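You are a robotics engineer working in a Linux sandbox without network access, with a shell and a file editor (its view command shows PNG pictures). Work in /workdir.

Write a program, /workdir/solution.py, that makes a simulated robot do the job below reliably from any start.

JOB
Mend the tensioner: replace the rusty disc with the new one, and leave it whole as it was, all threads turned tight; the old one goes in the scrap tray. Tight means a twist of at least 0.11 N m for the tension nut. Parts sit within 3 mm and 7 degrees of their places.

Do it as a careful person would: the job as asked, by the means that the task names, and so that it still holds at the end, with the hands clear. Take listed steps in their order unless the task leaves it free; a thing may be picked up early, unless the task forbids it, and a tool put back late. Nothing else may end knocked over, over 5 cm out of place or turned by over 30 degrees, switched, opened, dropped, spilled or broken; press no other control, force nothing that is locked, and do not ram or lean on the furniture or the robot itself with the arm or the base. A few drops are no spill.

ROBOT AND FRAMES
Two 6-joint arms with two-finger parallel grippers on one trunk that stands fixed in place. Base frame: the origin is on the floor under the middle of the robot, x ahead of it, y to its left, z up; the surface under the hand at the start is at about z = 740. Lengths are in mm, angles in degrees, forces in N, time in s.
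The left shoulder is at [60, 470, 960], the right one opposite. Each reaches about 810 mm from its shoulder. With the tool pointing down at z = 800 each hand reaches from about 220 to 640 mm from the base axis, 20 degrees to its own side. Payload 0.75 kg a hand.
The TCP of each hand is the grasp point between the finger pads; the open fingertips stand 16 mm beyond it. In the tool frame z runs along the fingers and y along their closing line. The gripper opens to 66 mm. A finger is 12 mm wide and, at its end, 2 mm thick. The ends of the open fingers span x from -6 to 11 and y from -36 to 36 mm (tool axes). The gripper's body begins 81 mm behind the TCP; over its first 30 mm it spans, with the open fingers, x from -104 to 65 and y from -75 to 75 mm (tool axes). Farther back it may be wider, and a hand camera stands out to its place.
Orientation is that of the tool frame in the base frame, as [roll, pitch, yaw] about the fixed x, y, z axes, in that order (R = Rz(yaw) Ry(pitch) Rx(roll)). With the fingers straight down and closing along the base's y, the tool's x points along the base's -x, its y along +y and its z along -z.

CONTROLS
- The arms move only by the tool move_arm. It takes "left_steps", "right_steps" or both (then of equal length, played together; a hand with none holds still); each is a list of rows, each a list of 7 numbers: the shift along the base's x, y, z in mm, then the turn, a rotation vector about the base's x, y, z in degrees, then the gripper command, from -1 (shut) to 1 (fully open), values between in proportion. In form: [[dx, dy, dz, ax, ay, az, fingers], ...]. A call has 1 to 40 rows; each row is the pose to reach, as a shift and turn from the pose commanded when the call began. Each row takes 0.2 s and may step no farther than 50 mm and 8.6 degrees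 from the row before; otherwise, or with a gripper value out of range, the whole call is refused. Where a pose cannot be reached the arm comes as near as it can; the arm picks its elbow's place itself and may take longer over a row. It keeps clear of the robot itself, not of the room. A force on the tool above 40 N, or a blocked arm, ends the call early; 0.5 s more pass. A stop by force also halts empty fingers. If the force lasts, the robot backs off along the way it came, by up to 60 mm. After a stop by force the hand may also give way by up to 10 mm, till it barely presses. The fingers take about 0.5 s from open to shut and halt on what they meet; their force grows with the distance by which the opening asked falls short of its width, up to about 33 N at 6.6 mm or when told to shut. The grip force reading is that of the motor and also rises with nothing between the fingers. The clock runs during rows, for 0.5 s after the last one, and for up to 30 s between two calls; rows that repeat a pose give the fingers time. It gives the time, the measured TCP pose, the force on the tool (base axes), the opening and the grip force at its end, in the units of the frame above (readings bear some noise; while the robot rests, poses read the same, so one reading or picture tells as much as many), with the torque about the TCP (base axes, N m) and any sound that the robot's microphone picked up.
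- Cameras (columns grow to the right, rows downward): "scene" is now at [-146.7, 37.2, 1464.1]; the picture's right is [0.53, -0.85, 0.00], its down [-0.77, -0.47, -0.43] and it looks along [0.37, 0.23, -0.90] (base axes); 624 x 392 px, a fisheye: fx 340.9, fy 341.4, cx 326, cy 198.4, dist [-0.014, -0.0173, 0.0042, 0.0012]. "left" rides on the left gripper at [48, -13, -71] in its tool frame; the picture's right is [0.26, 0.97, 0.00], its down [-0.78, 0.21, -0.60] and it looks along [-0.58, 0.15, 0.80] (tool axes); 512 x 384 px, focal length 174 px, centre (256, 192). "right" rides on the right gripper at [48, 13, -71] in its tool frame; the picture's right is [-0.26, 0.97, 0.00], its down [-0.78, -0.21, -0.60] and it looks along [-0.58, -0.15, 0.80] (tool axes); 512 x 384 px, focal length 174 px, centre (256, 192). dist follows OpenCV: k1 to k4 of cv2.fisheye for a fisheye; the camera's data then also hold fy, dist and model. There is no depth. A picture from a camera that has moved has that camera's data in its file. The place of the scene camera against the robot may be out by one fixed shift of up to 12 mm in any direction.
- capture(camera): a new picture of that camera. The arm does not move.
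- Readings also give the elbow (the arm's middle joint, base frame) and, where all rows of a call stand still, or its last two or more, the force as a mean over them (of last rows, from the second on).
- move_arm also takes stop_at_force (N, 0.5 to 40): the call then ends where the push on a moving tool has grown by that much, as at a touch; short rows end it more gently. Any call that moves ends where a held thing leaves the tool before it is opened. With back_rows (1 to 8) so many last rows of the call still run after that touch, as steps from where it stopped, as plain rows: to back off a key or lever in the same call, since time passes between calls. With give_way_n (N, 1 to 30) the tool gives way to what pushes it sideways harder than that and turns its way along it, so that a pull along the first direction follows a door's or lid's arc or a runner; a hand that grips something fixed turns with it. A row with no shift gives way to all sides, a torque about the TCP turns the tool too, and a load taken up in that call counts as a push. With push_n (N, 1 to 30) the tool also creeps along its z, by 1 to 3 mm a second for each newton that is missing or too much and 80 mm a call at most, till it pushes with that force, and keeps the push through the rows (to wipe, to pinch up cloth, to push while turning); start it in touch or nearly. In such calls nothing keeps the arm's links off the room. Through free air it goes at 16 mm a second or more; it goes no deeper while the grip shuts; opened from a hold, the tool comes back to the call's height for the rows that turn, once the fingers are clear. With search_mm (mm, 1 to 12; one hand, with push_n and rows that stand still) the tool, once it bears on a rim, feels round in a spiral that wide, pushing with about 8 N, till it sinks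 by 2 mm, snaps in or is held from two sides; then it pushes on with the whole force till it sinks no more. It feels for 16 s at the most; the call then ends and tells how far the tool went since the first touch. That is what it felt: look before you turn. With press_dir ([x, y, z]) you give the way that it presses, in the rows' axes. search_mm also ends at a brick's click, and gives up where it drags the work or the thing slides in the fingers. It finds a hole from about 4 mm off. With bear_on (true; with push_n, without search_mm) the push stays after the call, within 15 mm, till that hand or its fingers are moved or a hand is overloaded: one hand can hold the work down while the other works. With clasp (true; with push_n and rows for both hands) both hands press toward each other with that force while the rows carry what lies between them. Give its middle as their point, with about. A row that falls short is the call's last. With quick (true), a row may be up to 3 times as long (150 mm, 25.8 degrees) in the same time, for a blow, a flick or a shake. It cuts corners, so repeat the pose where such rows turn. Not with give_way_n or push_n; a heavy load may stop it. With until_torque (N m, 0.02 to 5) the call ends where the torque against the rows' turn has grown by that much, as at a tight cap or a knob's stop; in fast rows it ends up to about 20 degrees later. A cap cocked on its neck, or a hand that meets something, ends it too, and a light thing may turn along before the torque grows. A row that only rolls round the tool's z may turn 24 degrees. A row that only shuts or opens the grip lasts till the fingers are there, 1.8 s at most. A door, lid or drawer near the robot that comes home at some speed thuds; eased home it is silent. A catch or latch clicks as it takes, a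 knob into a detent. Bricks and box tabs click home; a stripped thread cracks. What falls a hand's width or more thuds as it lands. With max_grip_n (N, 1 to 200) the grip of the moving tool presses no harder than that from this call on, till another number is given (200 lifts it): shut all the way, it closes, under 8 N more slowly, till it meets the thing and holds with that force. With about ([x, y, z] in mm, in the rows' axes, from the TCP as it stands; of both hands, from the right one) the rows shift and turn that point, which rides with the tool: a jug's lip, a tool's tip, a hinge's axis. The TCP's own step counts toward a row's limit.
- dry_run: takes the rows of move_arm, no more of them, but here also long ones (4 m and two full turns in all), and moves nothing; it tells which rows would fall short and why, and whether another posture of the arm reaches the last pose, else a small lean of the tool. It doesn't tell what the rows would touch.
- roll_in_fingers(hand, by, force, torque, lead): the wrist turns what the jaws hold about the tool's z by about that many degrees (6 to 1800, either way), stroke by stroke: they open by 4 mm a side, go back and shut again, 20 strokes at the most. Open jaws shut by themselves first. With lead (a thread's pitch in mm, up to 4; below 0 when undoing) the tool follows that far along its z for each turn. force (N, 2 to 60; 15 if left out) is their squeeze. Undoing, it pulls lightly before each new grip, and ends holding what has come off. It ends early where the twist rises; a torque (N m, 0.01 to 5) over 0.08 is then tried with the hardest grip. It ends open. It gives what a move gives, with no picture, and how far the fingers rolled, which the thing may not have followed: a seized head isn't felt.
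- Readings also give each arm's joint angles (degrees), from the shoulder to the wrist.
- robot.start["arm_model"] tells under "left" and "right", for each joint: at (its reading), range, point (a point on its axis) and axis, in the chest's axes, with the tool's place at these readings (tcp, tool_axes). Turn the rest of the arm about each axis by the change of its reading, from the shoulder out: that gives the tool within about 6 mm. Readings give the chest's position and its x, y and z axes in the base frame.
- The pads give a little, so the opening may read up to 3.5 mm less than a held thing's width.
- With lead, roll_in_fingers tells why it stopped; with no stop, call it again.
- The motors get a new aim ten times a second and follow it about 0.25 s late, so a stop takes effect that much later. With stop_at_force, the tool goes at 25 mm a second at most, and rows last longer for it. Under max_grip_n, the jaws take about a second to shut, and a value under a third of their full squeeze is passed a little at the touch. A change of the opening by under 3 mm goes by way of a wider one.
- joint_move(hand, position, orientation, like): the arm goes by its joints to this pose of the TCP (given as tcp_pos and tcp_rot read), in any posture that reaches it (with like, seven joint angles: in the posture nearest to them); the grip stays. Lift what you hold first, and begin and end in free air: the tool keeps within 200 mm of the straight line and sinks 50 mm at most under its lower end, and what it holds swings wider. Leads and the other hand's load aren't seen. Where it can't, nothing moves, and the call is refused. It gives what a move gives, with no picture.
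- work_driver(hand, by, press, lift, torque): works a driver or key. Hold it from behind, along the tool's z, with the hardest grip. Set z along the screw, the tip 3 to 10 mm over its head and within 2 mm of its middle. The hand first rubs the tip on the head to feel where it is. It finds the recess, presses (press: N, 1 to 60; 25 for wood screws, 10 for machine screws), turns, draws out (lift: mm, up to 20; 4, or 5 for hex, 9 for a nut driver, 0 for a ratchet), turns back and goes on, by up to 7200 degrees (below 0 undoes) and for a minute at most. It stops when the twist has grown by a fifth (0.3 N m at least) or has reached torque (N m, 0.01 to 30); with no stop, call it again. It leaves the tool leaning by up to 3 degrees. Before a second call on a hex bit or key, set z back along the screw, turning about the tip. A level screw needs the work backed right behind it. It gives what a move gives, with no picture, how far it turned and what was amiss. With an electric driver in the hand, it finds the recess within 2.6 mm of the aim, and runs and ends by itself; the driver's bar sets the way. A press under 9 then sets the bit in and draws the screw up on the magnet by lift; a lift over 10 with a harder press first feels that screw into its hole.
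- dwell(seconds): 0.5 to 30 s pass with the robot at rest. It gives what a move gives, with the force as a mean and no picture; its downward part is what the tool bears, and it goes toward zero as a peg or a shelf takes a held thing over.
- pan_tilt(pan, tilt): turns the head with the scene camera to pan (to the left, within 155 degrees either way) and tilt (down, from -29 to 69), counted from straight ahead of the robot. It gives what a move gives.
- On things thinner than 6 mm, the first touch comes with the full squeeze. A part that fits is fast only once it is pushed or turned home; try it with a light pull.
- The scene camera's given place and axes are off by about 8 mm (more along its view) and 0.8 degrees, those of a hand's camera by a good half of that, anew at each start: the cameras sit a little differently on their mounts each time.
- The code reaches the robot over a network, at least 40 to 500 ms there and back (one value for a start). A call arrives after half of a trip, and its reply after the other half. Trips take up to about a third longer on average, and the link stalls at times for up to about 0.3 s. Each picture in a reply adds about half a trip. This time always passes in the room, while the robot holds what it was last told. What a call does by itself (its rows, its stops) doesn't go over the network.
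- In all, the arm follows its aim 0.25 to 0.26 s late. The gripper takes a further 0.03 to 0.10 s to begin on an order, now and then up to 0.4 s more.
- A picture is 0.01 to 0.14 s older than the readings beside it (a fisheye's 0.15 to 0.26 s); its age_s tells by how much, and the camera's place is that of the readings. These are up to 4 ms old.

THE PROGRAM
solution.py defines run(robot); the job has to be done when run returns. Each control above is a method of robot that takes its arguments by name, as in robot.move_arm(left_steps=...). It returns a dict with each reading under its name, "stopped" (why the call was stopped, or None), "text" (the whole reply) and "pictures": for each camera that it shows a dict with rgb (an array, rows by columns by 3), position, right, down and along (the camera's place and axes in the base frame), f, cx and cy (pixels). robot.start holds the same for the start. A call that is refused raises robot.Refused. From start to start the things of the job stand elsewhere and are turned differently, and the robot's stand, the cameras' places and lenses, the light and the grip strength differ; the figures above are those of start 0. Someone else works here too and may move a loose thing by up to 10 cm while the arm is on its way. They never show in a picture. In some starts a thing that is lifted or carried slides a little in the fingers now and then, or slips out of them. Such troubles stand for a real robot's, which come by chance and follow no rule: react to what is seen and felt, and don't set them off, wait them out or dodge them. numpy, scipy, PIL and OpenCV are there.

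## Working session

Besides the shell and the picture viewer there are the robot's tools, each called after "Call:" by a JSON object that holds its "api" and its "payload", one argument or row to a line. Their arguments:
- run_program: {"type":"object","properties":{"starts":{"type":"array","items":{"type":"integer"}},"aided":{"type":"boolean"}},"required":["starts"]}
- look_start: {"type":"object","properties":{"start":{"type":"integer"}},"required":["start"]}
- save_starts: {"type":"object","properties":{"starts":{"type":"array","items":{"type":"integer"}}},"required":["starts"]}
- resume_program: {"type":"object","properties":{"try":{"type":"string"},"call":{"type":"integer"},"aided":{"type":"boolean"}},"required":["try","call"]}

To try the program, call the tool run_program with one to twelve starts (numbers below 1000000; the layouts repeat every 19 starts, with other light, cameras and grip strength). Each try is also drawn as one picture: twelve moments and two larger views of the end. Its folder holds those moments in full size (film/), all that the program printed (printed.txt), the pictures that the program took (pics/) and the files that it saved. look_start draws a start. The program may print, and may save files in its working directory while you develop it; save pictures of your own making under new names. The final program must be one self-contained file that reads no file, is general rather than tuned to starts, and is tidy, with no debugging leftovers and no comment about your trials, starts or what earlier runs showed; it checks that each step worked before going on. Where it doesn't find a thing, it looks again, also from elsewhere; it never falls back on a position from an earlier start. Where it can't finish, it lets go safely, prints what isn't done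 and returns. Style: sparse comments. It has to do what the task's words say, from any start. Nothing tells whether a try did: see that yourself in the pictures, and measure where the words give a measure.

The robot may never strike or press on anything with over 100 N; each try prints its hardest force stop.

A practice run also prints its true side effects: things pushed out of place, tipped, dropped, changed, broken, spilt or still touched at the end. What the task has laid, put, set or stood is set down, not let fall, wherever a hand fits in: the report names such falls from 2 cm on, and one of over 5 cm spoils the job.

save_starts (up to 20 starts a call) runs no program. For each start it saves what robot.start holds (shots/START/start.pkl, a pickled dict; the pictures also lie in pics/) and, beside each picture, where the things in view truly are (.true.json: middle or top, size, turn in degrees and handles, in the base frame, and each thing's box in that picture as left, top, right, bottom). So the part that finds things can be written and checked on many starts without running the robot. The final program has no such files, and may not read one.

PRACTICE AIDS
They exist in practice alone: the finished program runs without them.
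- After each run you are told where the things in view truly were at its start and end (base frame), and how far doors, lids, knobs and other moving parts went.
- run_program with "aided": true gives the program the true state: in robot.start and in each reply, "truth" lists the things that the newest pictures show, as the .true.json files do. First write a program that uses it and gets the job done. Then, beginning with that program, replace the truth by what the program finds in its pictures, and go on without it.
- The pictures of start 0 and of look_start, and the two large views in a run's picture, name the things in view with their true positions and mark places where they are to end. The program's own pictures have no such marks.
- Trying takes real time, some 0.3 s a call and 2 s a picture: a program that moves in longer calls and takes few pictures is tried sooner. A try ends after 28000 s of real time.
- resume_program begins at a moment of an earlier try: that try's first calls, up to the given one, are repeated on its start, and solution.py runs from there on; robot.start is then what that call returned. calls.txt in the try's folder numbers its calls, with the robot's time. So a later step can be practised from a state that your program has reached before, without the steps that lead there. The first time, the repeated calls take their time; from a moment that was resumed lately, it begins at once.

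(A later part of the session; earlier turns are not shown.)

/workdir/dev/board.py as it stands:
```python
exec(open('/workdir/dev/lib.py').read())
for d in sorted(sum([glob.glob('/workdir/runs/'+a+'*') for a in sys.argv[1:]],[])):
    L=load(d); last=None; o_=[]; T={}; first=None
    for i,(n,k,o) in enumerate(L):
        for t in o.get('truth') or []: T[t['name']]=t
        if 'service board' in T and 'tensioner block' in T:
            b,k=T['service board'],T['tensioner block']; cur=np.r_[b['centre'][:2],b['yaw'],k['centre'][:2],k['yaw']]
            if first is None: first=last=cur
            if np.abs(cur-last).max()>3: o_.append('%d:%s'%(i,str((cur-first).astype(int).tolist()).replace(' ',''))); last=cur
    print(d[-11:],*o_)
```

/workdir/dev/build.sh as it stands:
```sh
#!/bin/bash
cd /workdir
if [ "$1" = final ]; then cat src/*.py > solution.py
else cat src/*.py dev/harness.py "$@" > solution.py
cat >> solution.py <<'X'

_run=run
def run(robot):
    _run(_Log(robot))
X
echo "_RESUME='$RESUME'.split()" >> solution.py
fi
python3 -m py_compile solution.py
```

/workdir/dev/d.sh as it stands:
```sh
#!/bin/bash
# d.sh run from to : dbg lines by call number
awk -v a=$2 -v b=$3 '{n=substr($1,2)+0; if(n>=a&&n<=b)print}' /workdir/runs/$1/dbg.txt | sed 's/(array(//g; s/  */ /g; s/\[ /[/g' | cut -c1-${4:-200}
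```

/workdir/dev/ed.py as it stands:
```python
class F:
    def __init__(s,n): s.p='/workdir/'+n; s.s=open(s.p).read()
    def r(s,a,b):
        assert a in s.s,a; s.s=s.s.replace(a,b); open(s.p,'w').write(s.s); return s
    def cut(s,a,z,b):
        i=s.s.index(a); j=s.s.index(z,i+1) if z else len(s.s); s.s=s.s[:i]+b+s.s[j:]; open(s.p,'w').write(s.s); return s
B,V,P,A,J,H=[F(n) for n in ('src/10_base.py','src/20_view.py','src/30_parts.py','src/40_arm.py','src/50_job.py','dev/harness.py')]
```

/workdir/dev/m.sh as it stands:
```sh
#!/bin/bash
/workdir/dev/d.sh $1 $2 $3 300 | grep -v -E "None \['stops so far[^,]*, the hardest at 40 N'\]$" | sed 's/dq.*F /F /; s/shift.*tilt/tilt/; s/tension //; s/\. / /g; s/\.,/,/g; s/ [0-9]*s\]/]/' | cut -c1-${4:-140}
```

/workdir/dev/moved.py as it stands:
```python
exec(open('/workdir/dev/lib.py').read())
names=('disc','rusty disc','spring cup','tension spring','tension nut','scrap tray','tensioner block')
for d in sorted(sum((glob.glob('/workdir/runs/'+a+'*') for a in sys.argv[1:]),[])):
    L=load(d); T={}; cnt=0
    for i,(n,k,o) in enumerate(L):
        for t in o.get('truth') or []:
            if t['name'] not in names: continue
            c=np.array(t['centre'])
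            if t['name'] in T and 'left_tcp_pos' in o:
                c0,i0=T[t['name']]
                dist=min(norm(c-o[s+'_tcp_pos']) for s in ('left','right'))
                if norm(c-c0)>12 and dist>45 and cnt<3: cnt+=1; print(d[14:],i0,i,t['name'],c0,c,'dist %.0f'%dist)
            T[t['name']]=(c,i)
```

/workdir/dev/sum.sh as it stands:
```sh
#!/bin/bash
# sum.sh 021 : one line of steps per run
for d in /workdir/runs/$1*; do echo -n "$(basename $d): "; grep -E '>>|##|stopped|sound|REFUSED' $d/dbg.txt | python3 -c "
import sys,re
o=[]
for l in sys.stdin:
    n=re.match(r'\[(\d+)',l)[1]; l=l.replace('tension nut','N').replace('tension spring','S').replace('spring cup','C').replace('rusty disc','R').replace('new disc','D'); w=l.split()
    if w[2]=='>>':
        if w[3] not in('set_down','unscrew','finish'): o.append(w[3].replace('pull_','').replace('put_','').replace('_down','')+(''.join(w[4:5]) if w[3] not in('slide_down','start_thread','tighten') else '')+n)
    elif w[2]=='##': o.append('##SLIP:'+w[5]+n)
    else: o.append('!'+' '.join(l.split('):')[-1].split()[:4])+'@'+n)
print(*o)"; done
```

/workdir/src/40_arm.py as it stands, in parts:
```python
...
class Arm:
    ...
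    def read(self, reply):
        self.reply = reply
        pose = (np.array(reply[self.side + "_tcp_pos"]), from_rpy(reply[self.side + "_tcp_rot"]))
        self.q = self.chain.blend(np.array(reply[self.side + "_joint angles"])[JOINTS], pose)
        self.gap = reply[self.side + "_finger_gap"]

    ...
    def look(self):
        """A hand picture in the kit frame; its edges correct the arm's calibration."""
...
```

Call:
{"api": "run_program", "payload": {
  "starts": [9,17,13,26,8,66],
  "aided": true
}}

```text
start 9: the program ran to its end; ended at 614 s after 353 calls; force stops 0; side effects: none; picture: runs/025_start9/film.png
truly, at the start (base frame, mm): disc middle [345.0, 97.0, 753.0], turned 2.0 degrees; spring cup middle [440.0, -10.0, 814.0], turned -90.0 degrees; tension nut middle [440.0, -10.0, 843.0], turned -90.0 degrees; rusty disc middle [440.0, -10.0, 803.0], turned -90.0 degrees; scrap top [440.0, -145.0, 752.0], turned -90.0 degrees; tensioner block middle [440.0, -10.0, 795.0], turned -90.0 degrees; service board middle [410.0, -10.0, 744.0], turned -90.0 degrees; scrap tray middle [440.0, -145.0, 759.0], turned -90.0 degrees; embroidery hoop middle [604.0, 189.0, 744.0], turned -20.0 degrees; lint roller middle [560.0, 410.0, 766.0], turned -85.0 degrees
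truly, at the end (base frame, mm): disc middle [422.0, -30.0, 803.0], turned -12.0 degrees; tension nut middle [422.0, -31.0, 843.0], turned 52.0 degrees; rusty disc middle [439.0, -145.0, 757.0], turned -90.0 degrees; scrap top [440.0, -145.0, 752.0], turned -90.0 degrees; lint roller middle [560.0, 410.0, 766.0], turned -85.0 degrees; scrap tray middle [440.0, -145.0, 759.0], turned -90.0 degrees; sponge middle [650.0, 360.0, 756.0]; embroidery hoop middle [604.0, 189.0, 744.0], turned -20.0 degrees
The tensioner is mended, its nut tight at 0.20 N m, the rusty disc in the tray.

start 17: the program ran to its end; ended at 700 s after 390 calls; force stops 0; side effects: none; picture: runs/025_start17/film.png
truly, at the start (base frame, mm): disc middle [484.0, 123.0, 753.0], turned 60.0 degrees; spring cup middle [490.0, -60.0, 814.0], turned -90.0 degrees; tension nut middle [490.0, -60.0, 843.0], turned -90.0 degrees; rusty disc middle [490.0, -60.0, 803.0], turned -90.0 degrees; scrap top [490.0, -195.0, 752.0], turned -90.0 degrees; scrap tray middle [490.0, -195.0, 759.0], turned -90.0 degrees; tensioner block middle [490.0, -60.0, 795.0], turned -90.0 degrees; service board middle [460.0, -60.0, 744.0], turned -90.0 degrees
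truly, at the end (base frame, mm): disc middle [470.0, -80.0, 803.0], turned 32.0 degrees; spring cup middle [470.0, -80.0, 814.0], turned -96.0 degrees; tension spring middle [470.0, -81.0, 826.0], turned -93.0 degrees; tension nut middle [470.0, -81.0, 843.0], turned 137.0 degrees; rusty disc middle [490.0, -196.0, 757.0], turned -92.0 degrees; scrap top [491.0, -195.0, 752.0], turned -90.0 degrees; scrap tray middle [491.0, -195.0, 759.0], turned -90.0 degrees; lint roller middle [610.0, 360.0, 766.0], turned -85.0 degrees; tensioner block middle [470.0, -81.0, 795.0], turned -93.0 degrees
The tensioner is mended, its nut tight at 0.19 N m, the rusty disc in the tray.

start 13: the program ran to its end; ended at 700 s after 336 calls; force stops 0; side effects: none; picture: runs/025_start13/film.png
truly, at the start (base frame, mm): disc middle [361.0, -54.0, 753.0], turned -164.0 degrees; spring cup middle [440.0, -60.0, 814.0], turned -90.0 degrees; tension nut middle [440.0, -60.0, 843.0], turned -90.0 degrees; rusty disc middle [440.0, -60.0, 803.0], turned -90.0 degrees; scrap top [463.0, 100.0, 752.0], turned 127.0 degrees; scrap tray middle [463.0, 100.0, 759.0], turned 127.0 degrees; tensioner block middle [440.0, -60.0, 795.0], turned -90.0 degrees; service board middle [410.0, -60.0, 744.0], turned -90.0 degrees; embroidery hoop middle [604.0, 139.0, 744.0], turned -20.0 degrees; lint roller middle [560.0, 360.0, 766.0], turned -85.0 degrees; sponge middle [650.0, 310.0, 756.0]
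truly, at the end (base frame, mm): spring cup middle [435.0, -66.0, 814.0], turned -92.0 degrees; tension nut middle [435.0, -66.0, 843.0], turned 174.0 degrees; rusty disc middle [463.0, 98.0, 757.0], turned -63.0 degrees; scrap top [463.0, 100.0, 752.0], turned 127.0 degrees; lint roller middle [560.0, 360.0, 766.0], turned -85.0 degrees; scrap tray middle [463.0, 100.0, 759.0], turned 127.0 degrees; sponge middle [650.0, 310.0, 756.0]; tensioner block middle [435.0, -66.0, 795.0], turned -91.0 degrees; service board middle [410.0, -60.0, 744.0], turned -90.0 degrees
The tensioner is mended, its nut tight at 0.24 N m, the rusty disc in the tray.

start 26: the program ran to its end; ended at 636 s after 356 calls; force stops 0; side effects: none; picture: runs/025_start26/film.png
truly, at the start (base frame, mm): disc middle [470.0, 47.0, 750.0], turned -163.0 degrees; spring cup middle [390.0, -10.0, 814.0], turned -90.0 degrees; tension spring middle [390.0, -10.0, 826.0], turned -90.0 degrees; tension nut middle [390.0, -10.0, 843.0], turned -90.0 degrees; rusty disc middle [390.0, -10.0, 803.0], turned -90.0 degrees; scrap top [390.0, -145.0, 752.0], turned -90.0 degrees; tensioner block middle [390.0, -10.0, 795.0], turned -90.0 degrees; scrap tray middle [390.0, -145.0, 759.0], turned -90.0 degrees; service board middle [360.0, -10.0, 744.0], turned -90.0 degrees; embroidery hoop middle [554.0, 189.0, 744.0], turned -20.0 degrees; lint roller middle [510.0, 410.0, 766.0], turned -85.0 degrees; sponge middle [600.0, 360.0, 756.0]; tensioner leaflet middle [680.0, -85.0, 873.0], turned -90.0 degrees; embroidery hoop middle [723.0, 203.0, 744.0], turned 40.0 degrees
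truly, at the end (base frame, mm): disc middle [388.0, -19.0, 803.0], turned 120.0 degrees; spring cup middle [388.0, -19.0, 814.0], turned -92.0 degrees; tension spring middle [389.0, -18.0, 826.0], turned -92.0 degrees; tension nut middle [388.0, -19.0, 843.0], turned 152.0 degrees; rusty disc middle [389.0, -145.0, 757.0], turned -102.0 degrees; scrap top [390.0, -145.0, 752.0], turned -90.0 degrees; lint roller middle [510.0, 410.0, 766.0], turned -85.0 degrees; scrap tray middle [390.0, -145.0, 759.0], turned -90.0 degrees; sponge middle [600.0, 360.0, 756.0]; embroidery hoop middle [554.0, 189.0, 744.0], turned -20.0 degrees; linen square middle [643.0, -523.0, 753.0], its own corners [[509.0, -390.0, 753.0], [517.0, -647.0, 759.0], [760.0, -648.0, 753.0], [754.0, -392.0, 759.0]], 100% lying open; wool pressing mat middle [640.0, -520.0, 746.0], turned -90.0 degrees
The tensioner is mended, its nut tight at 0.21 N m, the rusty disc in the tray.

start 8: the program ran to its end; ended at 709 s after 351 calls; force stops 0; side effects: none; picture: runs/025_start8/film.png
truly, at the start (base frame, mm): disc middle [407.0, 135.0, 751.0], turned 40.0 degrees; spring cup middle [340.0, -60.0, 814.0], turned -90.0 degrees; tension spring middle [340.0, -60.0, 826.0], turned -90.0 degrees; tension nut middle [340.0, -60.0, 843.0], turned -90.0 degrees; rusty disc middle [340.0, -60.0, 803.0], turned -90.0 degrees; scrap top [340.0, -195.0, 752.0], turned -90.0 degrees; tensioner block middle [340.0, -60.0, 795.0], turned -90.0 degrees; service board middle [310.0, -60.0, 744.0], turned -90.0 degrees; embroidery hoop middle [504.0, 139.0, 744.0], turned -20.0 degrees; lint roller middle [460.0, 360.0, 766.0], turned -85.0 degrees; scrap tray middle [340.0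, -195.0, 759.0], turned -90.0 degrees; sponge middle [550.0, 310.0, 756.0]; tensioner leaflet middle [630.0, -135.0, 873.0], turned -90.0 degrees; embroidery hoop middle [673.0, 152.0, 744.0], turned 40.0 degrees
truly, at the end (base frame, mm): disc middle [337.0, -63.0, 803.0], turned 62.0 degrees; tension spring middle [337.0, -63.0, 826.0], turned -93.0 degrees; tension nut middle [337.0, -63.0, 843.0], turned -130.0 degrees; rusty disc middle [338.0, -194.0, 757.0], turned -100.0 degrees; scrap top [339.0, -195.0, 752.0], turned -90.0 degrees; lint roller middle [460.0, 360.0, 766.0], turned -85.0 degrees; scrap tray middle [339.0, -195.0, 759.0], turned -90.0 degrees; sponge middle [550.0, 310.0, 756.0]; linen square middle [593.0, -573.0, 753.0], its own corners [[459.0, -440.0, 753.0], [467.0, -697.0, 759.0], [710.0, -698.0, 753.0], [704.0, -442.0, 759.0]], 100% lying open; wool pressing mat middle [590.0, -570.0, 746.0], turned -90.0 degrees; embroidery hoop middle [504.0, 139.0, 744.0], turned -20.0 degrees; tensioner block middle [337.0, -63.0, 795.0], turned -91.0 degrees; folded fabric middle [670.0, 390.0, 748.0], turned -87.0 degrees; service board middle [310.0, -60.0, 744.0], turned -90.0 degrees; tensioner leaflet middle [630.0, -135.0, 873.0], turned -90.0 degrees
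The tensioner is mended, its nut tight at 0.20 N m, the rusty disc in the tray.

start 66: the program ran to its end; ended at 652 s after 356 calls; force stops 1, the hardest at 40 N; side effects: none; picture: runs/025_start66/film.png
truly, at the start (base frame, mm): disc middle [345.0, 97.0, 753.0], turned 2.0 degrees; spring cup middle [440.0, -10.0, 814.0], turned -90.0 degrees; tension spring middle [440.0, -10.0, 826.0], turned -90.0 degrees; tension nut middle [440.0, -10.0, 843.0], turned -90.0 degrees; rusty disc middle [440.0, -10.0, 803.0], turned -90.0 degrees; scrap top [440.0, -145.0, 752.0], turned -90.0 degrees; scrap tray middle [440.0, -145.0, 759.0], turned -90.0 degrees; tensioner block middle [440.0, -10.0, 795.0], turned -90.0 degrees; service board middle [410.0, -10.0, 744.0], turned -90.0 degrees; tensioner leaflet middle [730.0, -85.0, 873.0], turned -90.0 degrees
truly, at the end (base frame, mm): disc middle [431.0, -23.0, 803.0], turned -13.0 degrees; tension nut middle [430.0, -23.0, 843.0], turned -43.0 degrees; rusty disc middle [440.0, -144.0, 757.0], turned -90.0 degrees; scrap top [440.0, -144.0, 752.0], turned -90.0 degrees; lint roller middle [560.0, 410.0, 766.0], turned -85.0 degrees; scrap tray middle [440.0, -144.0, 759.0], turned -90.0 degrees; sponge middle [650.0, 360.0, 756.0]; embroidery hoop middle [604.0, 189.0, 744.0], turned -20.0 degrees
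The tensioner is mended, its nut tight at 0.18 N m, the rusty disc in the tray.
```

```bash
cd /workdir; dev/sum.sh 025; python3 dev/board.py 025; dev/m.sh 025_start66 12 34 170
```

```text
025_start13: offN9 parkN62 offS71 parkS82 offC89 parkC98 offR105 scrapR114 parkR114 pickR121 scrapR133 pickD140 onD154 slide160 pickC166 onC175 slide183 pickS189 onS198 slide203 pickN208 onN216 start_thread221 tighten225 snug255 snug282 snug311
025_start17: offN9 parkN71 offS80 parkS94 offC101 parkC112 offR121 scrapR134 pickD141 parkD153 pickD160 onD172 slide182 pickC189 onC201 slide206 pickS211 onS228 slide243 pickN248 onN258 start_thread268 tighten272 snug308 snug340 snug366
025_start26: offN9 parkN61 offS68 parkS77 offC84 parkC94 offR101 ##SLIP:pull_off107 locateR110 offR111 scrapR122 pickD129 parkD142 pickD149 onD163 slide168 pickC175 onC183 slide191 pickS198 onS212 slide221 pickN225 onN235 start_thread243 tighten247 snug282 snug307 snug333
025_start66: offN9 parkN84 offS91 parkS100 offC107 parkC117 offR124 scrapR138 pickD145 onD157 slide166 pickC172 pickC175 onC184 slide195 pickS205 onS213 slide220 pickN231 onN240 start_thread250 !the force on the@251 tighten255 snug290 snug316 snug343
025_start8: offN9 parkN56 offS63 parkS74 offC84 parkC93 offR102 scrapR113 pickD120 parkD133 pickD140 onD153 slide158 pickC164 onC175 slide181 pickS187 onS202 slide209 pickN215 onN225 start_thread237 tighten241 snug282 snug309 snug336
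025_start9: offN9 parkN77 offS86 parkS94 offC101 parkC109 offR116 scrapR130 pickD137 onD145 slide156 pickC162 onC172 slide179 pickS187 onS202 slide209 pickN217 onN228 start_thread238 tighten242 snug276 snug305 snug332
025_start13 228:[0,0,0,-3,-4,0]
025_start17 20:[0,0,0,-16,-16,0] 66:[0,0,0,-21,-21,-2]
025_start26 107:[0,0,0,-2,-6,1]
025_start66 20:[0,0,0,-10,-14,-1]
/025_start8
/025_start9 20:[0,0,0,-12,-14,0] 261:[0,0,0,-14,-18,1] 340:[0,0,0,-18,-21,0]
[12] look right 139/41.99999999962803 tcp [1.78 0.26 881 ] tilt [4.03 4.49] gap 44.1 block [0.52 -0.52 -0.43] [0, 0, 795.]), -90.0, 0)
[12] == on_post nut True err [-0 -0.2 0.3] tilt 0/0 [0, 0, 843.]), -90.0, 0) 0.76
[12] >> unscrew
[14] mv r 2 tcp [0.3 -1.5 852 ] err [-0.2 -1 1.1] F [-15.3, -17.4, -4.7] g 44.1
[15] mv r 1 tcp [0.6 -1 852.5] err [0.1 -0.4 0.4] F [-0.4, 0.3, -0.7] g 44.1
[16] mv r 2 tcp [0.1 -0.9 852.2] err [0.5 0.9 1.5] F [3.4, 3.4, -1.8] g 44.1
[18] mv r 2 tcp [-1.6 -3.1 852.2] err [-1.1 -1.3 -2.5] F [9.4, 11.4, 2.5] g 30.5
[19] look right 121/30.99999999975149 tcp [-2.28 -2.87 851.87] tilt [10.37 12.6 ] gap 30.5 block [-1.68 -2.49 -0.3 ] [-2, -3, 795.]), -90.0, 0)
[20] mv r 7 tcp [-11.2 -14.8 852.1] err [1.2 1.3 -2.5] F [18.2, 20.0, 0.3] g 30.5
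[21] look right 128/32.74999999974071 tcp [-11.02 -13.92 851.93] tilt [11.04 13.13] gap 30.5 block [-10.08 -13.24 -0.48] [-10, -14, 795.]), -91.0, 0)
[22] mv r 2 tcp [-11.2 -14.1 851.9] err [1.2 2 1.2] F [6.5, 8.1, 1.1] g 30.5
[23] look right 125/32.749999999737646 tcp [-11.17 -14.32 851.87] tilt [11.28 13.64] gap 30.5 block [-10.39 -13.78 -0.35] [-10, -14, 795.]), -91.0, 0)
[25] mv r 3 tcp [-10.7 -14.9 878.2] err [0.1 -0.2 1.7] F [0.1, 0.1, -0.5] g 44.6
[26] mv r 9 tcp [-10.8 -13.5 891 ] err [0.3 0.8 8.8] F [-18.3, -21.7, -3.5] g 44.6
[27] look right 152/42.999999999598685 tcp [-10.64 -14.23 891.43] tilt [4.21 4.87] gap 44.6 block [-10.13 -14.26 -0.89] [-11, -14, 795.]), -91.0, 0)
[27] == on_post nut True err [0.4 0 0.4] tilt 0/0 [-11, -14, 843.]), -91.0, 0) 0.74
[29] mv r 3 tcp [-10.6 -16 850.1] err [-0.7 -1 -0.7] F [-0.8, -0.9, -2.3] g 44.6
[30] mv r 1 tcp [-9.7 -15 850.2] err [0.2 0 0.1] F [9.3, 11.8, 0.1] g 44.6
[32] look right 165/38.74999999968405 tcp [-11.35 -13.99 850.44] tilt [0.05 1.43] gap 30.2 block [-10.7 -14.08 -1.1 ] [-10, -15, 795.]), -91.0, 0)
[32] == on_post nut True err [-0.7 1.4 -0.1] tilt 0/0 [-10, -15, 843.]), 132.0, 0) 0.72
[34] mv r 1 tcp [-10.8 -15.6 849.4] err [-0.3 -0.8 -0.9] F [-8.3, -10.3, -3.0] g 44.6
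```

```bash
cd /workdir; dev/m.sh 025_start26 101 122 170; echo; dev/m.sh 025_start66 244 256 170
```

```text
[101] look right 83/13.249999999818936 tcp [-96.84 -96.58 799.04] tilt [0.1 0.32] gap 37.6 block [-0.55 -2.2 1.43] [-1, -3, 795.]), -89.0, 0)
[101] == see spring cup True err [-0.2 0 -0 ] tilt 0/0 0.91
[101] >> pull_off rusty disc
[103] mv r 17 tcp [-0.9 -0.4 873.2] err [-2 -0.6 3.4] F [-9.5, -12.8, -2.3] g 45.6
[104] look right 152/54.99999999948565 tcp [-0.13 -0.81 873.71] tilt [0.35 0.18] gap 45.6 block [-1.02 -2.96 0.79] [-1, -3, 795.]), -89.0, 0)
[104] == on_post rusty disc True err [-0 0 0.] tilt 0/0 [-1, -3, 803.]), -89.0, 0) 0.00
[105] mv r 3 tcp [0.1 -0.2 815.7] err [-0.6 0.3 -0.1] F [-9.4, -14.0, -1.7] g 45.6
[107] mv r 6 tcp [0.2 -3.5 833 ] err [-0.5 -3 -5.9] F [-15.0, -21.4, -10.9] g 5.0
[107] ## SLIP in pull_off rusty disc check_grip gap 5.0 [[-2, -5, 804.]), -91.0, 1)]
[109] mv r 5 tcp [-0.9 -3.5 882.8] err [-0.9 -0.5 1.5] F [-10.0, -14.2, -3.3] g 45.8
[110] >> locate rusty disc
[111] look right 169/61.9999999993863 tcp [-1.14 -4.29 883.42] tilt [-0.85 -0.72] gap 65.9 block [-1.94 -6.68 1.41] [-2, -6, 795.]), -88.0, 0)
[111] == on_post rusty disc True err [0.1 -0.7 0 ] tilt 0/0 [-2, -6, 803.]), -91.0, 0) 0.00
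[111] >> pull_off rusty disc
[113] mv r 7 tcp [-1.3 -5.9 865.5] err [-1.1 -1.7 -4.3] F [13.6, 19.8, -0.1] g 45.8
[114] look right 147/49.999999999546304 tcp [-1.64 -5.96 865.3 ] tilt [-0.19 -0.32] gap 45.8 block [-1.9 -6.62 1.44] [-2, -6, 795.]), -88.0, 0)
[114] == on_post rusty disc True err [0.1 -0.6 0 ] tilt 0/0 [-2, -6, 803.]), -91.0, 0) 0.00
[115] mv r 3 tcp [0.4 -4.2 818.4] err [0.6 -0.1 2.6] F [-9.7, -15.2, -0.8] g 45.8
[116] mv r 1 tcp [-0.4 -4.7 813.8] err [-0.2 -0.6 -2 ] F [-6.7, -8.8, -3.0] g 45.8
[117] mv r 1 tcp [-0.2 -4 814.8] err [0.2 0 -1 ] F [-6.8, -9.7, -2.5] g 45.8
[119] mv r 6 tcp [0 -4.7 837.2] err [0.1 -0.7 -1.1] F [-7.9, -9.5, -2.0] g 32.2
[120] mv r 6 tcp [0.3 -4.2 857.5] err [0.4 -0.1 -1.7] F [10.6, 14.9, 1.1] g 32.2
[121] mv r 4 tcp [-0.2 -3.6 871.4] err [-0.1 0.5 1.6] F [-9.4, -12.1, -3.1] g 32.2
[122] look right 115/35.99999999969592 tcp [-0.17 -3.54 871.49] tilt [-0.52 0.34] gap 32.2 block [-1.95 -6.73 1.39] [-2, -6, 795.]), -88.0, 0)
[122] == in_hand rusty disc [3.37 0.04 11.73] off 1.1 err [-0.2 -0.2 0.8] tilt 1/1 0.85
[122] >> scrap rusty disc

[244] mv r 1 tcp [-9.7 -13.1 858.5] err [-0 0.6 -2.3] F [15.9, 18.1, 1.9] g 30.2
[245] mv r 1 tcp [-10.3 -13.9 859.9] err [-0.9 -0.1 -0.1] F [3.2, 3.4, 1.0] g 30.5
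[246] mv r 1 tcp [-10.2 -13.8 860 ] err [-0.9 0.2 0.1] F [4.9, 6.2, 1.7] g 30.5
[247] mv r 1 tcp [-8.4 -12.4 862.5] err [0.6 1.4 2.5] F [8.0, 10.3, 2.6] g 30.5
[248] mv r 1 tcp [-9.5 -13.6 859.5] err [0.1 0.1 -0.5] F [4.8, 6.9, -1.3] g 30.5
[249] mv r 4 tcp [-9.2 -12.9 858.5] err [0.5 0.8 4.9] F [8.5, 11.8, 6.8] g 30.5
[250] mv r 5 tcp [-9.1 -12.9 858.5] err [0.5 0.9 6 ] F [12.8, 15.4, 6.8] g 30.5
[250] >> start_thread nut
[251] ! move_arm stopped in row 15 (right hand): the force on the tool passed its limit at 40 N (the readings are from after the stop); the commanded pose is now the meas
[254] mv r 4 tcp [-10.2 -17 862.4] err [-0.2 -0.6 -2.9] F [-1.1, -1.8, -4.7] g 31.0
[255] look right 120/44.99999999961708 tcp [-10.58 -17.1 862.38] tilt [0.69 -0.06] gap 31.0 block [-11.16 -14.58 -1.59] [-10, -14, 795.]), -92.0, 0)
[255] == on_post nut True err [-1.7 -0.4 0.6] tilt 1/0 [-10, -14, 848.]), 122.0, 0) 0.72
[255] >> tighten nut
```

```bash
cd /workdir; python3 - <<'E'
exec(open('dev/ed.py').read())
J.r("            arm.look() #DEV\n","")
E
dev/build.sh; rm -rf runs/00* runs/01*; df -h /workdir | tail -1; cp -r src src_025
```

```text
/dev/vda        252G  6.9G   75G   9% /
```

Call:
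{"api": "run_program", "payload": {
  "starts": [100,101,102,103,104,105,106,107,108,109,110,111],
  "aided": true
}}

```text
start 100: the program ran to its end; ended at 698 s after 349 calls; force stops 2, the hardest at 40 N; side effects: none; picture: runs/026_start100/film.png
truly, at the start (base frame, mm): disc middle [406.0, 158.0, 753.0], turned -179.0 degrees; spring cup middle [490.0, 90.0, 814.0], turned -90.0 degrees; tension spring middle [490.0, 90.0, 826.0], turned -90.0 degrees; tension nut middle [490.0, 90.0, 843.0], turned -90.0 degrees; rusty disc middle [490.0, 90.0, 803.0], turned -90.0 degrees; scrap top [490.0, -45.0, 752.0], turned -90.0 degrees; tensioner block middle [490.0, 90.0, 795.0], turned -90.0 degrees; scrap tray middle [490.0, -45.0, 759.0], turned -90.0 degrees; lint roller middle [610.0, 510.0, 766.0], turned -85.0 degrees; service board middle [460.0, 90.0, 744.0], turned -90.0 degrees; embroidery hoop middle [654.0, 288.0, 744.0], turned -20.0 degrees; sponge middle [700.0, 460.0, 756.0]
truly, at the end (base frame, mm): disc middle [488.0, 91.0, 803.0], turned 109.0 degrees; spring cup middle [488.0, 91.0, 814.0], turned -92.0 degrees; tension nut middle [488.0, 91.0, 843.0], turned 111.0 degrees; rusty disc middle [493.0, -48.0, 757.0], turned -89.0 degrees; scrap top [490.0, -46.0, 752.0], turned -90.0 degrees; lint roller middle [610.0, 510.0, 766.0], turned -85.0 degrees; tensioner block middle [488.0, 91.0, 795.0], turned -93.0 degrees; service board middle [460.0, 89.0, 744.0], turned -90.0 degrees; embroidery hoop middle [654.0, 288.0, 744.0], turned -20.0 degrees
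The tensioner is mended, its nut tight at 0.21 N m, the rusty disc in the tray.

start 101: the program ran to its end; ended at 589 s after 322 calls; force stops 0; side effects: none; picture: runs/026_start101/film.png
truly, at the start (base frame, mm): disc middle [396.0, 165.0, 753.0], turned -171.0 degrees; tension nut middle [490.0, 90.0, 843.0], turned -90.0 degrees; scrap top [490.0, -45.0, 752.0], turned -90.0 degrees; tensioner block middle [490.0, 90.0, 795.0], turned -90.0 degrees; service board middle [460.0, 90.0, 744.0], turned -90.0 degrees; scrap tray middle [490.0, -45.0, 759.0], turned -90.0 degrees; embroidery hoop middle [654.0, 288.0, 744.0], turned -20.0 degrees; lint roller middle [610.0, 510.0, 766.0], turned -85.0 degrees
truly, at the end (base frame, mm): disc middle [489.0, 91.0, 803.0], turned -123.0 degrees; spring cup middle [489.0, 91.0, 814.0], turned -92.0 degrees; tension nut middle [488.0, 91.0, 843.0], turned -164.0 degrees; rusty disc middle [490.0, -44.0, 757.0], turned -88.0 degrees; scrap top [490.0, -45.0, 752.0], turned -90.0 degrees; lint roller middle [610.0, 510.0, 766.0], turned -85.0 degrees; tensioner block middle [488.0, 91.0, 795.0], turned -92.0 degrees; service board middle [460.0, 90.0, 744.0], turned -90.0 degrees; embroidery hoop middle [654.0, 288.0, 744.0], turned -20.0 degrees
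The tensioner is mended, its nut tight at 0.20 N m, the rusty disc in the tray.

start 102: the program ran to its end; ended at 693 s after 404 calls; force stops 1, the hardest at 40 N; side effects: none; picture: runs/026_start102/film.png
truly, at the start (base frame, mm): disc middle [470.0, 47.0, 750.0], turned -163.0 degrees; spring cup middle [390.0, -10.0, 814.0], turned -90.0 degrees; tension spring middle [390.0, -10.0, 826.0], turned -90.0 degrees; tension nut middle [390.0, -10.0, 843.0], turned -90.0 degrees; rusty disc middle [390.0, -10.0, 803.0], turned -90.0 degrees; scrap top [390.0, -145.0, 752.0], turned -90.0 degrees; scrap tray middle [390.0, -145.0, 759.0], turned -90.0 degrees; tensioner block middle [390.0, -10.0, 795.0], turned -90.0 degrees; service board middle [360.0, -10.0, 744.0], turned -90.0 degrees; embroidery hoop middle [554.0, 189.0, 744.0], turned -20.0 degrees; tensioner leaflet middle [680.0, -85.0, 873.0], turned -90.0 degrees; lint roller middle [510.0, 410.0, 766.0], turned -85.0 degrees
truly, at the end (base frame, mm): disc middle [385.0, 6.0, 803.0], turned 167.0 degrees; spring cup middle [384.0, 6.0, 814.0], turned -86.0 degrees; tension nut middle [384.0, 6.0, 843.0], turned -134.0 degrees; rusty disc middle [391.0, -145.0, 757.0], turned -105.0 degrees; scrap top [391.0, -145.0, 752.0], turned -90.0 degrees; lint roller middle [510.0, 410.0, 766.0], turned -85.0 degrees; scrap tray middle [391.0, -145.0, 759.0], turned -90.0 degrees; sponge middle [600.0, 360.0, 756.0]; embroidery hoop middle [554.0, 189.0, 744.0], turned -20.0 degrees; linen square middle [643.0, -523.0, 753.0], its own corners [[509.0, -390.0, 753.0], [517.0, -647.0, 759.0], [760.0, -648.0, 753.0], [754.0, -392.0, 759.0]], 100% lying open; wool pressing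 mat middle [640.0, -520.0, 746.0], turned -90.0 degrees
The tensioner is mended, its nut tight at 0.20 N m, the rusty disc in the tray.

start 103: the program ran to its end; ended at 702 s after 379 calls; force stops 0; side effects: none; picture: runs/026_start103/film.png
truly, at the start (base frame, mm): disc middle [407.0, 135.0, 751.0], turned 40.0 degrees; spring cup middle [340.0, -60.0, 814.0], turned -90.0 degrees; tension spring middle [340.0, -60.0, 826.0], turned -90.0 degrees; tension nut middle [340.0, -60.0, 843.0], turned -90.0 degrees; rusty disc middle [340.0, -60.0, 803.0], turned -90.0 degrees; scrap top [340.0, -195.0, 752.0], turned -90.0 degrees; scrap tray middle [340.0, -195.0, 759.0], turned -90.0 degrees; tensioner block middle [340.0, -60.0, 795.0], turned -90.0 degrees; service board middle [310.0, -60.0, 744.0], turned -90.0 degrees; tensioner leaflet middle [630.0, -135.0, 873.0], turned -90.0 degrees; embroidery hoop middle [504.0, 139.0, 744.0], turned -20.0 degrees; lint roller middle [460.0, 360.0, 766.0], turned -85.0 degrees; sponge middle [550.0, 310.0, 756.0]; embroidery hoop middle [673.0, 152.0, 744.0], turned 40.0 degrees
truly, at the end (base frame, mm): disc middle [338.0, -64.0, 803.0], turned 79.0 degrees; spring cup middle [338.0, -64.0, 814.0], turned -90.0 degrees; tension nut middle [338.0, -64.0, 843.0], turned -125.0 degrees; rusty disc middle [340.0, -196.0, 757.0], turned -70.0 degrees; scrap top [339.0, -195.0, 752.0], turned -90.0 degrees; lint roller middle [460.0, 360.0, 766.0], turned -85.0 degrees; scrap tray middle [339.0, -195.0, 759.0], turned -90.0 degrees; sponge middle [550.0, 310.0, 756.0]; linen square middle [593.0, -573.0, 753.0], its own corners [[459.0, -440.0, 753.0], [467.0, -697.0, 759.0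], [710.0, -698.0, 753.0], [704.0, -442.0, 759.0]], 100% lying open; wool pressing mat middle [590.0, -570.0, 746.0], turned -90.0 degrees; embroidery hoop middle [504.0, 139.0, 744.0], turned -20.0 degrees; tensioner block middle [338.0, -64.0, 795.0], turned -89.0 degrees; folded fabric middle [670.0, 390.0, 748.0], turned -87.0 degrees; service board middle [310.0, -61.0, 744.0], turned -90.0 degrees; tensioner leaflet middle [630.0, -135.0, 873.0], turned -90.0 degrees
The tensioner is mended, its nut tight at 0.21 N m, the rusty disc in the tray.

start 104: the program ran to its end; ended at 641 s after 338 calls; force stops 0; side effects: none; picture: runs/026_start104/film.png
truly, at the start (base frame, mm): disc middle [345.0, 97.0, 753.0], turned 2.0 degrees; tension nut middle [440.0, -10.0, 843.0], turned -90.0 degrees; scrap top [440.0, -145.0, 752.0], turned -90.0 degrees; scrap tray middle [440.0, -145.0, 759.0], turned -90.0 degrees; tensioner block middle [440.0, -10.0, 795.0], turned -90.0 degrees; service board middle [410.0, -10.0, 744.0], turned -90.0 degrees; tensioner leaflet middle [730.0, -85.0, 873.0], turned -90.0 degrees
truly, at the end (base frame, mm): disc middle [424.0, -30.0, 803.0], turned -13.0 degrees; tension nut middle [423.0, -30.0, 843.0], turned 133.0 degrees; rusty disc middle [440.0, -145.0, 757.0], turned -89.0 degrees; scrap top [440.0, -145.0, 752.0], turned -90.0 degrees; lint roller middle [560.0, 410.0, 766.0], turned -85.0 degrees; scrap tray middle [440.0, -145.0, 759.0], turned -90.0 degrees; sponge middle [650.0, 360.0, 756.0]; embroidery hoop middle [604.0, 189.0, 744.0], turned -20.0 degrees
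The tensioner is mended, its nut tight at 0.20 N m, the rusty disc in the tray.

start 105: the program ran to its end; ended at 613 s after 343 calls; force stops 0; side effects: none; picture: runs/026_start105/film.png
truly, at the start (base frame, mm): disc middle [260.0, 109.0, 753.0], turned 82.0 degrees; spring cup middle [340.0, -10.0, 814.0], turned -90.0 degrees; tension nut middle [340.0, -10.0, 843.0], turned -90.0 degrees; rusty disc middle [340.0, -10.0, 803.0], turned -90.0 degrees; scrap top [340.0, -145.0, 752.0], turned -90.0 degrees; scrap tray middle [340.0, -145.0, 759.0], turned -90.0 degrees; tensioner block middle [340.0, -10.0, 795.0], turned -90.0 degrees; service board middle [310.0, -10.0, 744.0], turned -90.0 degrees; embroidery hoop middle [504.0, 189.0, 744.0], turned -20.0 degrees; tensioner leaflet middle [630.0, -85.0, 873.0], turned -90.0 degrees; lint roller middle [460.0, 410.0, 766.0], turned -85.0 degrees; sponge middle [550.0, 360.0, 756.0]
truly, at the end (base frame, mm): disc middle [340.0, -17.0, 803.0], turned 119.0 degrees; spring cup middle [340.0, -17.0, 814.0], turned -94.0 degrees; tension spring middle [340.0, -17.0, 826.0], turned -94.0 degrees; tension nut middle [340.0, -17.0, 843.0], turned -178.0 degrees; rusty disc middle [339.0, -146.0, 757.0], turned -98.0 degrees; scrap top [340.0, -146.0, 752.0], turned -90.0 degrees; lint roller middle [460.0, 410.0, 766.0], turned -85.0 degrees; sponge middle [550.0, 360.0, 756.0]; scrap tray middle [340.0, -146.0, 759.0], turned -90.0 degrees; embroidery hoop middle [504.0, 189.0, 744.0], turned -20.0 degrees; linen square middle [593.0, -523.0, 753.0], its own corners [[459.0, -390.0, 753.0], [467.0, -647.0, 759.0], [710.0, -648.0, 753.0], [704.0, -392.0, 759.0]], 100%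 lying open; wool pressing mat middle [590.0, -520.0, 746.0], turned -90.0 degrees; folded fabric middle [670.0, 440.0, 748.0], turned -87.0 degrees
The tensioner is mended, its nut tight at 0.18 N m, the rusty disc in the tray.

start 106: the program ran to its end; ended at 545 s after 321 calls; force stops 0; side effects: none; picture: runs/026_start106/film.png
truly, at the start (base frame, mm): disc middle [410.0, 77.0, 753.0], turned 30.0 degrees; tension nut middle [490.0, 90.0, 843.0], turned -90.0 degrees; rusty disc middle [490.0, 90.0, 803.0], turned -90.0 degrees; scrap top [494.0, 274.0, 752.0], turned -173.0 degrees; tensioner block middle [490.0, 90.0, 795.0], turned -90.0 degrees; service board middle [460.0, 90.0, 744.0], turned -90.0 degrees; scrap tray middle [494.0, 274.0, 759.0], turned -173.0 degrees; embroidery hoop middle [654.0, 289.0, 744.0], turned -20.0 degrees; lint roller middle [610.0, 510.0, 766.0], turned -85.0 degrees
truly, at the end (base frame, mm): disc middle [489.0, 89.0, 803.0], turned 25.0 degrees; spring cup middle [488.0, 89.0, 814.0], turned -93.0 degrees; tension nut middle [488.0, 90.0, 843.0], turned -145.0 degrees; rusty disc middle [494.0, 273.0, 757.0], turned -73.0 degrees; scrap top [494.0, 274.0, 752.0], turned -173.0 degrees; scrap tray middle [494.0, 274.0, 759.0], turned -173.0 degrees; lint roller middle [610.0, 510.0, 766.0], turned -85.0 degrees; tensioner block middle [488.0, 90.0, 795.0], turned -92.0 degrees; service board middle [460.0, 90.0, 744.0], turned -90.0 degrees; embroidery hoop middle [654.0, 289.0, 744.0], turned -20.0 degrees
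The tensioner is mended, its nut tight at 0.20 N m, the rusty disc in the tray.

start 107: the program ran to its end; ended at 716 s after 364 calls; force stops 0; side effects: none; picture: runs/026_start107/film.png
truly, at the start (base frame, mm): disc middle [304.0, 107.0, 753.0], turned 150.0 degrees; spring cup middle [390.0, -10.0, 814.0], turned -90.0 degrees; tension spring middle [390.0, -10.0, 826.0], turned -90.0 degrees; tension nut middle [390.0, -10.0, 843.0], turned -90.0 degrees; rusty disc middle [390.0, -10.0, 803.0], turned -90.0 degrees; scrap top [390.0, -145.0, 752.0], turned -90.0 degrees; scrap tray middle [390.0, -145.0, 759.0], turned -90.0 degrees; tensioner block middle [390.0, -10.0, 795.0], turned -90.0 degrees; service board middle [360.0, -10.0, 744.0], turned -90.0 degrees; embroidery hoop middle [554.0, 189.0, 744.0], turned -20.0 degrees; lint roller middle [510.0, 410.0, 766.0], turned -85.0 degrees; tensioner leaflet middle [680.0, -85.0, 873.0], turned -90.0 degrees; sponge middle [600.0, 360.0, 756.0]
truly, at the end (base frame, mm): disc middle [381.0, 8.0, 803.0], turned 146.0 degrees; spring cup middle [381.0, 7.0, 814.0], turned -94.0 degrees; tension nut middle [381.0, 8.0, 843.0], turned -155.0 degrees; rusty disc middle [391.0, -145.0, 757.0], turned -135.0 degrees; scrap top [390.0, -145.0, 752.0], turned -90.0 degrees; lint roller middle [510.0, 410.0, 766.0], turned -85.0 degrees; scrap tray middle [390.0, -145.0, 759.0], turned -90.0 degrees; sponge middle [600.0, 360.0, 756.0]; embroidery hoop middle [554.0, 189.0, 744.0], turned -20.0 degrees; linen square middle [643.0, -523.0, 753.0], its own corners [[509.0, -390.0, 753.0], [517.0, -647.0, 759.0], [760.0, -648.0, 753.0], [754.0, -392.0, 759.0]], 100% lying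 open; wool pressing mat middle [640.0, -520.0, 746.0], turned -90.0 degrees
The tensioner is mended, its nut tight at 0.19 N m, the rusty disc in the tray.

start 108: the program ran to its end; ended at 629 s after 366 calls; force stops 0; side effects: none; picture: runs/026_start108/film.png
truly, at the start (base frame, mm): disc middle [361.0, -54.0, 753.0], turned -164.0 degrees; spring cup middle [440.0, -60.0, 814.0], turned -90.0 degrees; tension spring middle [440.0, -60.0, 826.0], turned -90.0 degrees; tension nut middle [440.0, -60.0, 843.0], turned -90.0 degrees; rusty disc middle [440.0, -60.0, 803.0], turned -90.0 degrees; scrap top [463.0, 100.0, 752.0], turned 127.0 degrees; scrap tray middle [463.0, 100.0, 759.0], turned 127.0 degrees; tensioner block middle [440.0, -60.0, 795.0], turned -90.0 degrees; service board middle [410.0, -60.0, 744.0], turned -90.0 degrees; tensioner leaflet middle [730.0, -135.0, 873.0], turned -90.0 degrees; lint roller middle [560.0, 360.0, 766.0], turned -85.0 degrees; embroidery hoop middle [604.0, 139.0, 744.0], turned -20.0 degrees
truly, at the end (base frame, mm): disc middle [434.0, -63.0, 803.0], turned -166.0 degrees; spring cup middle [434.0, -64.0, 814.0], turned -91.0 degrees; tension nut middle [434.0, -64.0, 843.0], turned -147.0 degrees; rusty disc middle [463.0, 100.0, 757.0], turned -75.0 degrees; scrap top [463.0, 100.0, 752.0], turned 127.0 degrees; lint roller middle [560.0, 360.0, 766.0], turned -85.0 degrees; scrap tray middle [463.0, 100.0, 759.0], turned 127.0 degrees; sponge middle [650.0, 310.0, 756.0]; tensioner block middle [434.0, -64.0, 795.0], turned -90.0 degrees; service board middle [410.0, -60.0, 744.0], turned -90.0 degrees
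The tensioner is mended, its nut tight at 0.18 N m, the rusty disc in the tray.

start 109: the program ran to its end; ended at 623 s after 361 calls; force stops 0; side effects: none; picture: runs/026_start109/film.png
truly, at the start (base frame, mm): disc middle [439.0, 95.0, 753.0], turned -29.0 degrees; spring cup middle [390.0, -10.0, 814.0], turned -90.0 degrees; tension spring middle [390.0, -10.0, 826.0], turned -90.0 degrees; tension nut middle [390.0, -10.0, 843.0], turned -90.0 degrees; rusty disc middle [390.0, -10.0, 803.0], turned -90.0 degrees; scrap top [390.0, -145.0, 752.0], turned -90.0 degrees; tensioner block middle [390.0, -10.0, 795.0], turned -90.0 degrees; service board middle [360.0, -10.0, 744.0], turned -90.0 degrees; scrap tray middle [390.0, -145.0, 759.0], turned -90.0 degrees; embroidery hoop middle [554.0, 189.0, 744.0], turned -20.0 degrees; tensioner leaflet middle [680.0, -85.0, 873.0], turned -90.0 degrees; lint roller middle [510.0, 410.0, 766.0], turned -85.0 degrees; sponge middle [600.0, 360.0, 756.0]
truly, at the end (base frame, mm): disc middle [384.0, -17.0, 803.0], turned -59.0 degrees; tension nut middle [384.0, -17.0, 843.0], turned -157.0 degrees; rusty disc middle [390.0, -146.0, 757.0], turned -99.0 degrees; scrap top [390.0, -145.0, 752.0], turned -90.0 degrees; lint roller middle [510.0, 410.0, 766.0], turned -85.0 degrees; scrap tray middle [390.0, -145.0, 759.0], turned -90.0 degrees; sponge middle [600.0, 360.0, 756.0]; embroidery hoop middle [554.0, 189.0, 744.0], turned -20.0 degrees; linen square middle [643.0, -523.0, 753.0], its own corners [[509.0, -390.0, 753.0], [517.0, -647.0, 759.0], [760.0, -648.0, 753.0], [754.0, -392.0, 759.0]], 100% lying open; wool pressing mat middle [640.0, -520.0, 746.0],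 turned -90.0 degrees
The tensioner is mended, its nut tight at 0.20 N m, the rusty disc in the tray.

start 110: the program ran to its end; ended at 530 s after 309 calls; force stops 0; side effects: none; picture: runs/026_start110/film.png
truly, at the start (base frame, mm): disc middle [413.0, 147.0, 752.0], turned -38.0 degrees; spring cup middle [340.0, 40.0, 814.0], turned -90.0 degrees; tension spring middle [340.0, 40.0, 826.0], turned -90.0 degrees; tension nut middle [340.0, 40.0, 843.0], turned -90.0 degrees; rusty disc middle [340.0, 40.0, 803.0], turned -90.0 degrees; scrap top [340.0, -95.0, 752.0], turned -90.0 degrees; scrap tray middle [340.0, -95.0, 759.0], turned -90.0 degrees; tensioner block middle [340.0, 40.0, 795.0], turned -90.0 degrees; embroidery hoop middle [504.0, 239.0, 744.0], turned -20.0 degrees; service board middle [310.0, 40.0, 744.0], turned -90.0 degrees; lint roller middle [460.0, 460.0, 766.0], turned -85.0 degrees; tensioner leaflet middle [630.0, -35.0, 873.0], turned -90.0 degrees; sponge middle [550.0, 410.0, 756.0]; embroidery hoop middle [673.0, 252.0, 744.0], turned 40.0 degrees
truly, at the end (base frame, mm): disc middle [342.0, 40.0, 803.0], turned -91.0 degrees; spring cup middle [342.0, 40.0, 814.0], turned -89.0 degrees; tension nut middle [341.0, 40.0, 843.0], turned -134.0 degrees; rusty disc middle [341.0, -95.0, 757.0], turned -97.0 degrees; scrap top [340.0, -95.0, 752.0], turned -90.0 degrees; lint roller middle [460.0, 460.0, 766.0], turned -85.0 degrees; sponge middle [550.0, 410.0, 756.0]; embroidery hoop middle [504.0, 239.0, 744.0], turned -20.0 degrees; linen square middle [593.0, -473.0, 753.0], its own corners [[459.0, -340.0, 753.0], [467.0, -597.0, 759.0], [710.0, -598.0, 753.0], [704.0, -342.0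, 759.0]], 100% lying open; wool pressing mat middle [590.0, -470.0, 746.0], turned -90.0 degrees; scrap tray middle [340.0, -95.0, 759.0], turned -90.0 degrees; folded fabric middle [670.0, 490.0, 748.0], turned -87.0 degrees; tensioner block middle [341.0, 40.0, 795.0], turned -90.0 degrees
The tensioner is mended, its nut tight at 0.17 N m, the rusty disc in the tray.

start 111: the program ran to its end; ended at 697 s after 329 calls; force stops 0; side effects: none; picture: runs/026_start111/film.png
truly, at the start (base frame, mm): disc middle [426.0, 169.0, 753.0], turned -64.0 degrees; spring cup middle [390.0, 40.0, 814.0], turned -90.0 degrees; tension spring middle [390.0, 40.0, 826.0], turned -90.0 degrees; tension nut middle [390.0, 40.0, 843.0], turned -90.0 degrees; rusty disc middle [390.0, 40.0, 803.0], turned -90.0 degrees; scrap top [390.0, -95.0, 752.0], turned -90.0 degrees; embroidery hoop middle [554.0, 239.0, 744.0], turned -20.0 degrees; lint roller middle [510.0, 460.0, 766.0], turned -85.0 degrees; tensioner block middle [390.0, 40.0, 795.0], turned -90.0 degrees; scrap tray middle [390.0, -95.0, 759.0], turned -90.0 degrees; sponge middle [600.0, 410.0, 756.0]; service board middle [360.0, 40.0, 744.0], turned -90.0 degrees; embroidery hoop middle [723.0, 252.0, 744.0], turned 40.0 degrees; tensioner leaflet middle [680.0, -35.0, 873.0], turned -90.0 degrees
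truly, at the end (base frame, mm): disc middle [390.0, 40.0, 803.0], turned -78.0 degrees; spring cup middle [391.0, 40.0, 814.0], turned -91.0 degrees; tension nut middle [390.0, 40.0, 843.0], turned -149.0 degrees; rusty disc middle [395.0, -100.0, 757.0], turned -86.0 degrees; scrap top [390.0, -96.0, 752.0], turned -90.0 degrees; lint roller middle [510.0, 460.0, 766.0], turned -85.0 degrees; sponge middle [600.0, 410.0, 756.0]; embroidery hoop middle [554.0, 239.0, 744.0], turned -20.0 degrees; scrap tray middle [390.0, -96.0, 759.0], turned -90.0 degrees; linen square middle [643.0, -473.0, 753.0], its own corners [[509.0, -340.0, 753.0], [517.0, -597.0, 759.0], [760.0, -598.0, 753.0], [754.0, -342.0, 759.0]], 100% lying open; wool pressing mat middle [640.0, -470.0, 746.0], turned -90.0 degrees; tensioner block middle [390.0, 40.0, 795.0], turned -91.0 degrees
The tensioner is mended, its nut tight at 0.24 N m, the rusty disc in the tray.
```

```bash
cd /workdir; dev/sum.sh 026; python3 dev/board.py 026; python3 dev/moved.py 026 | head -20
```

```text
026_start100: offN9 !the force on the@30 parkN69 offS78 parkS90 offC97 parkC106 offR113 scrapR127 pickD134 onD146 slide161 pickC167 onC176 slide185 pickS190 onS205 slide212 pickN216 onN226 start_thread234 !the force on the@235 tighten239 snug282 snug312 snug339
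026_start101: offN9 parkN63 offS70 parkS79 offC88 parkC98 offR105 scrapR114 pickD121 onD131 slide136 pickC142 onC152 slide160 pickS166 onS177 slide185 pickN191 onN201 start_thread207 tighten211 snug248 snug274 snug299
026_start102: offN9 parkN80 offS89 parkS98 offC105 parkC116 offR123 scrapR134 parkR134 pickR141 !the force on the@142 scrapR157 pickD166 onD180 slide192 pickC200 onC208 slide215 pickS221 onS229 slide241 pickN247 onN255 start_thread262 start_thread275 tighten279 snug324 snug352 snug386
026_start103: offN9 parkN57 offS66 parkS76 offC86 parkC95 offR104 scrapR113 pickD120 locateD127 pickD159 parkD173 pickD180 onD193 slide200 pickC206 onC216 slide221 pickS227 onS241 slide247 pickN253 onN261 start_thread266 tighten270 snug304 snug331 snug361
026_start104: offN9 parkN75 offS82 parkS90 offC97 parkC107 offR114 scrapR123 pickD130 onD139 slide147 pickC154 onC164 slide171 pickS180 onS194 slide200 pickN208 onN217 start_thread222 tighten226 snug263 snug289 snug316
026_start105: offN9 parkN59 offS68 parkS78 offC87 parkC95 offR104 scrapR116 pickD123 locateD126 pickD130 parkD143 pickD150 onD163 slide169 pickC175 onC184 slide190 pickS196 onS208 slide213 pickN218 onN226 start_thread235 tighten239 snug273 snug299 snug325
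026_start106: offN9 parkN56 offS64 parkS76 offC83 parkC93 offR100 scrapR112 pickD119 onD128 slide140 pickC146 onC156 slide168 pickS173 onS181 slide189 pickN197 onN206 start_thread211 tighten215 snug253 snug280 snug305
026_start107: offN9 parkN76 offS85 parkS95 offC102 parkC111 offR118 scrapR130 parkR130 pickR137 scrapR153 pickD162 onD175 slide185 pickC194 onC204 slide210 pickS216 onS224 slide231 pickN240 onN250 start_thread259 tighten263 snug292 snug318 snug343
026_start108: offN9 parkN56 offS63 parkS71 offC80 parkC88 offR95 scrapR105 parkR105 pickR112 scrapR126 pickD133 onD146 slide154 pickC160 onC173 slide185 pickS192 onS202 parkS204 pickS211 onS221 slide232 pickN238 onN247 start_thread255 tighten259 snug292 snug319 snug347
026_start109: offN9 parkN66 offS73 parkS84 offC91 parkC104 offR111 scrapR125 pickD132 parkD146 pickD153 onD169 slide177 pickC182 onC191 slide197 pickS201 onS211 slide222 pickN229 onN237 start_thread245 tighten249 snug284 snug313 snug339
026_start110: offN9 parkN61 offS68 parkS77 offC84 parkC94 offR101 scrapR110 pickD117 onD131 slide137 pickC143 onC153 slide160 pickS166 onS175 slide181 pickN186 onN195 start_thread203 tighten207 snug238 snug264 snug291
026_start111: offN9 parkN63 offS70 parkS79 offC86 parkC96 offR103 scrapR116 pickD123 onD132 slide137 pickC143 onC153 slide161 pickS167 pickS170 onS183 slide189 pickN197 onN205 start_thread213 tighten217 snug252 snug280 snug307
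26_start100
26_start101
26_start102 19:[0,0,0,-6,9,-1] 75:[0,0,0,-8,15,1]
26_start103 351:[0,0,0,-2,-4,1]
26_start104 22:[0,0,0,-10,-13,0] 65:[0,0,0,-14,-16,2] 269:[0,0,0,-16,-20,1]
26_start105 266:[0,0,0,1,-4,-3]
26_start106
26_start107 18:[0,0,0,-7,12,1] 65:[0,0,0,-8,16,3] 296:[0,0,0,-8,17,-1]
26_start108 286:[0,0,0,-5,-3,0]
26_start109 54:[0,0,0,-4,-2,2] 56:[0,0,0,-6,-6,2]
26_start110
26_start111
026_start104 21 22 tensioner block [439. -11. 795.] [430. -23. 795.] dist 53
026_start105 88 89 disc [266. 111. 753.] [344. 140. 753.] dist 186
026_start107 17 18 tensioner block [390.  -9. 795.] [383.   2. 795.] dist 50
```

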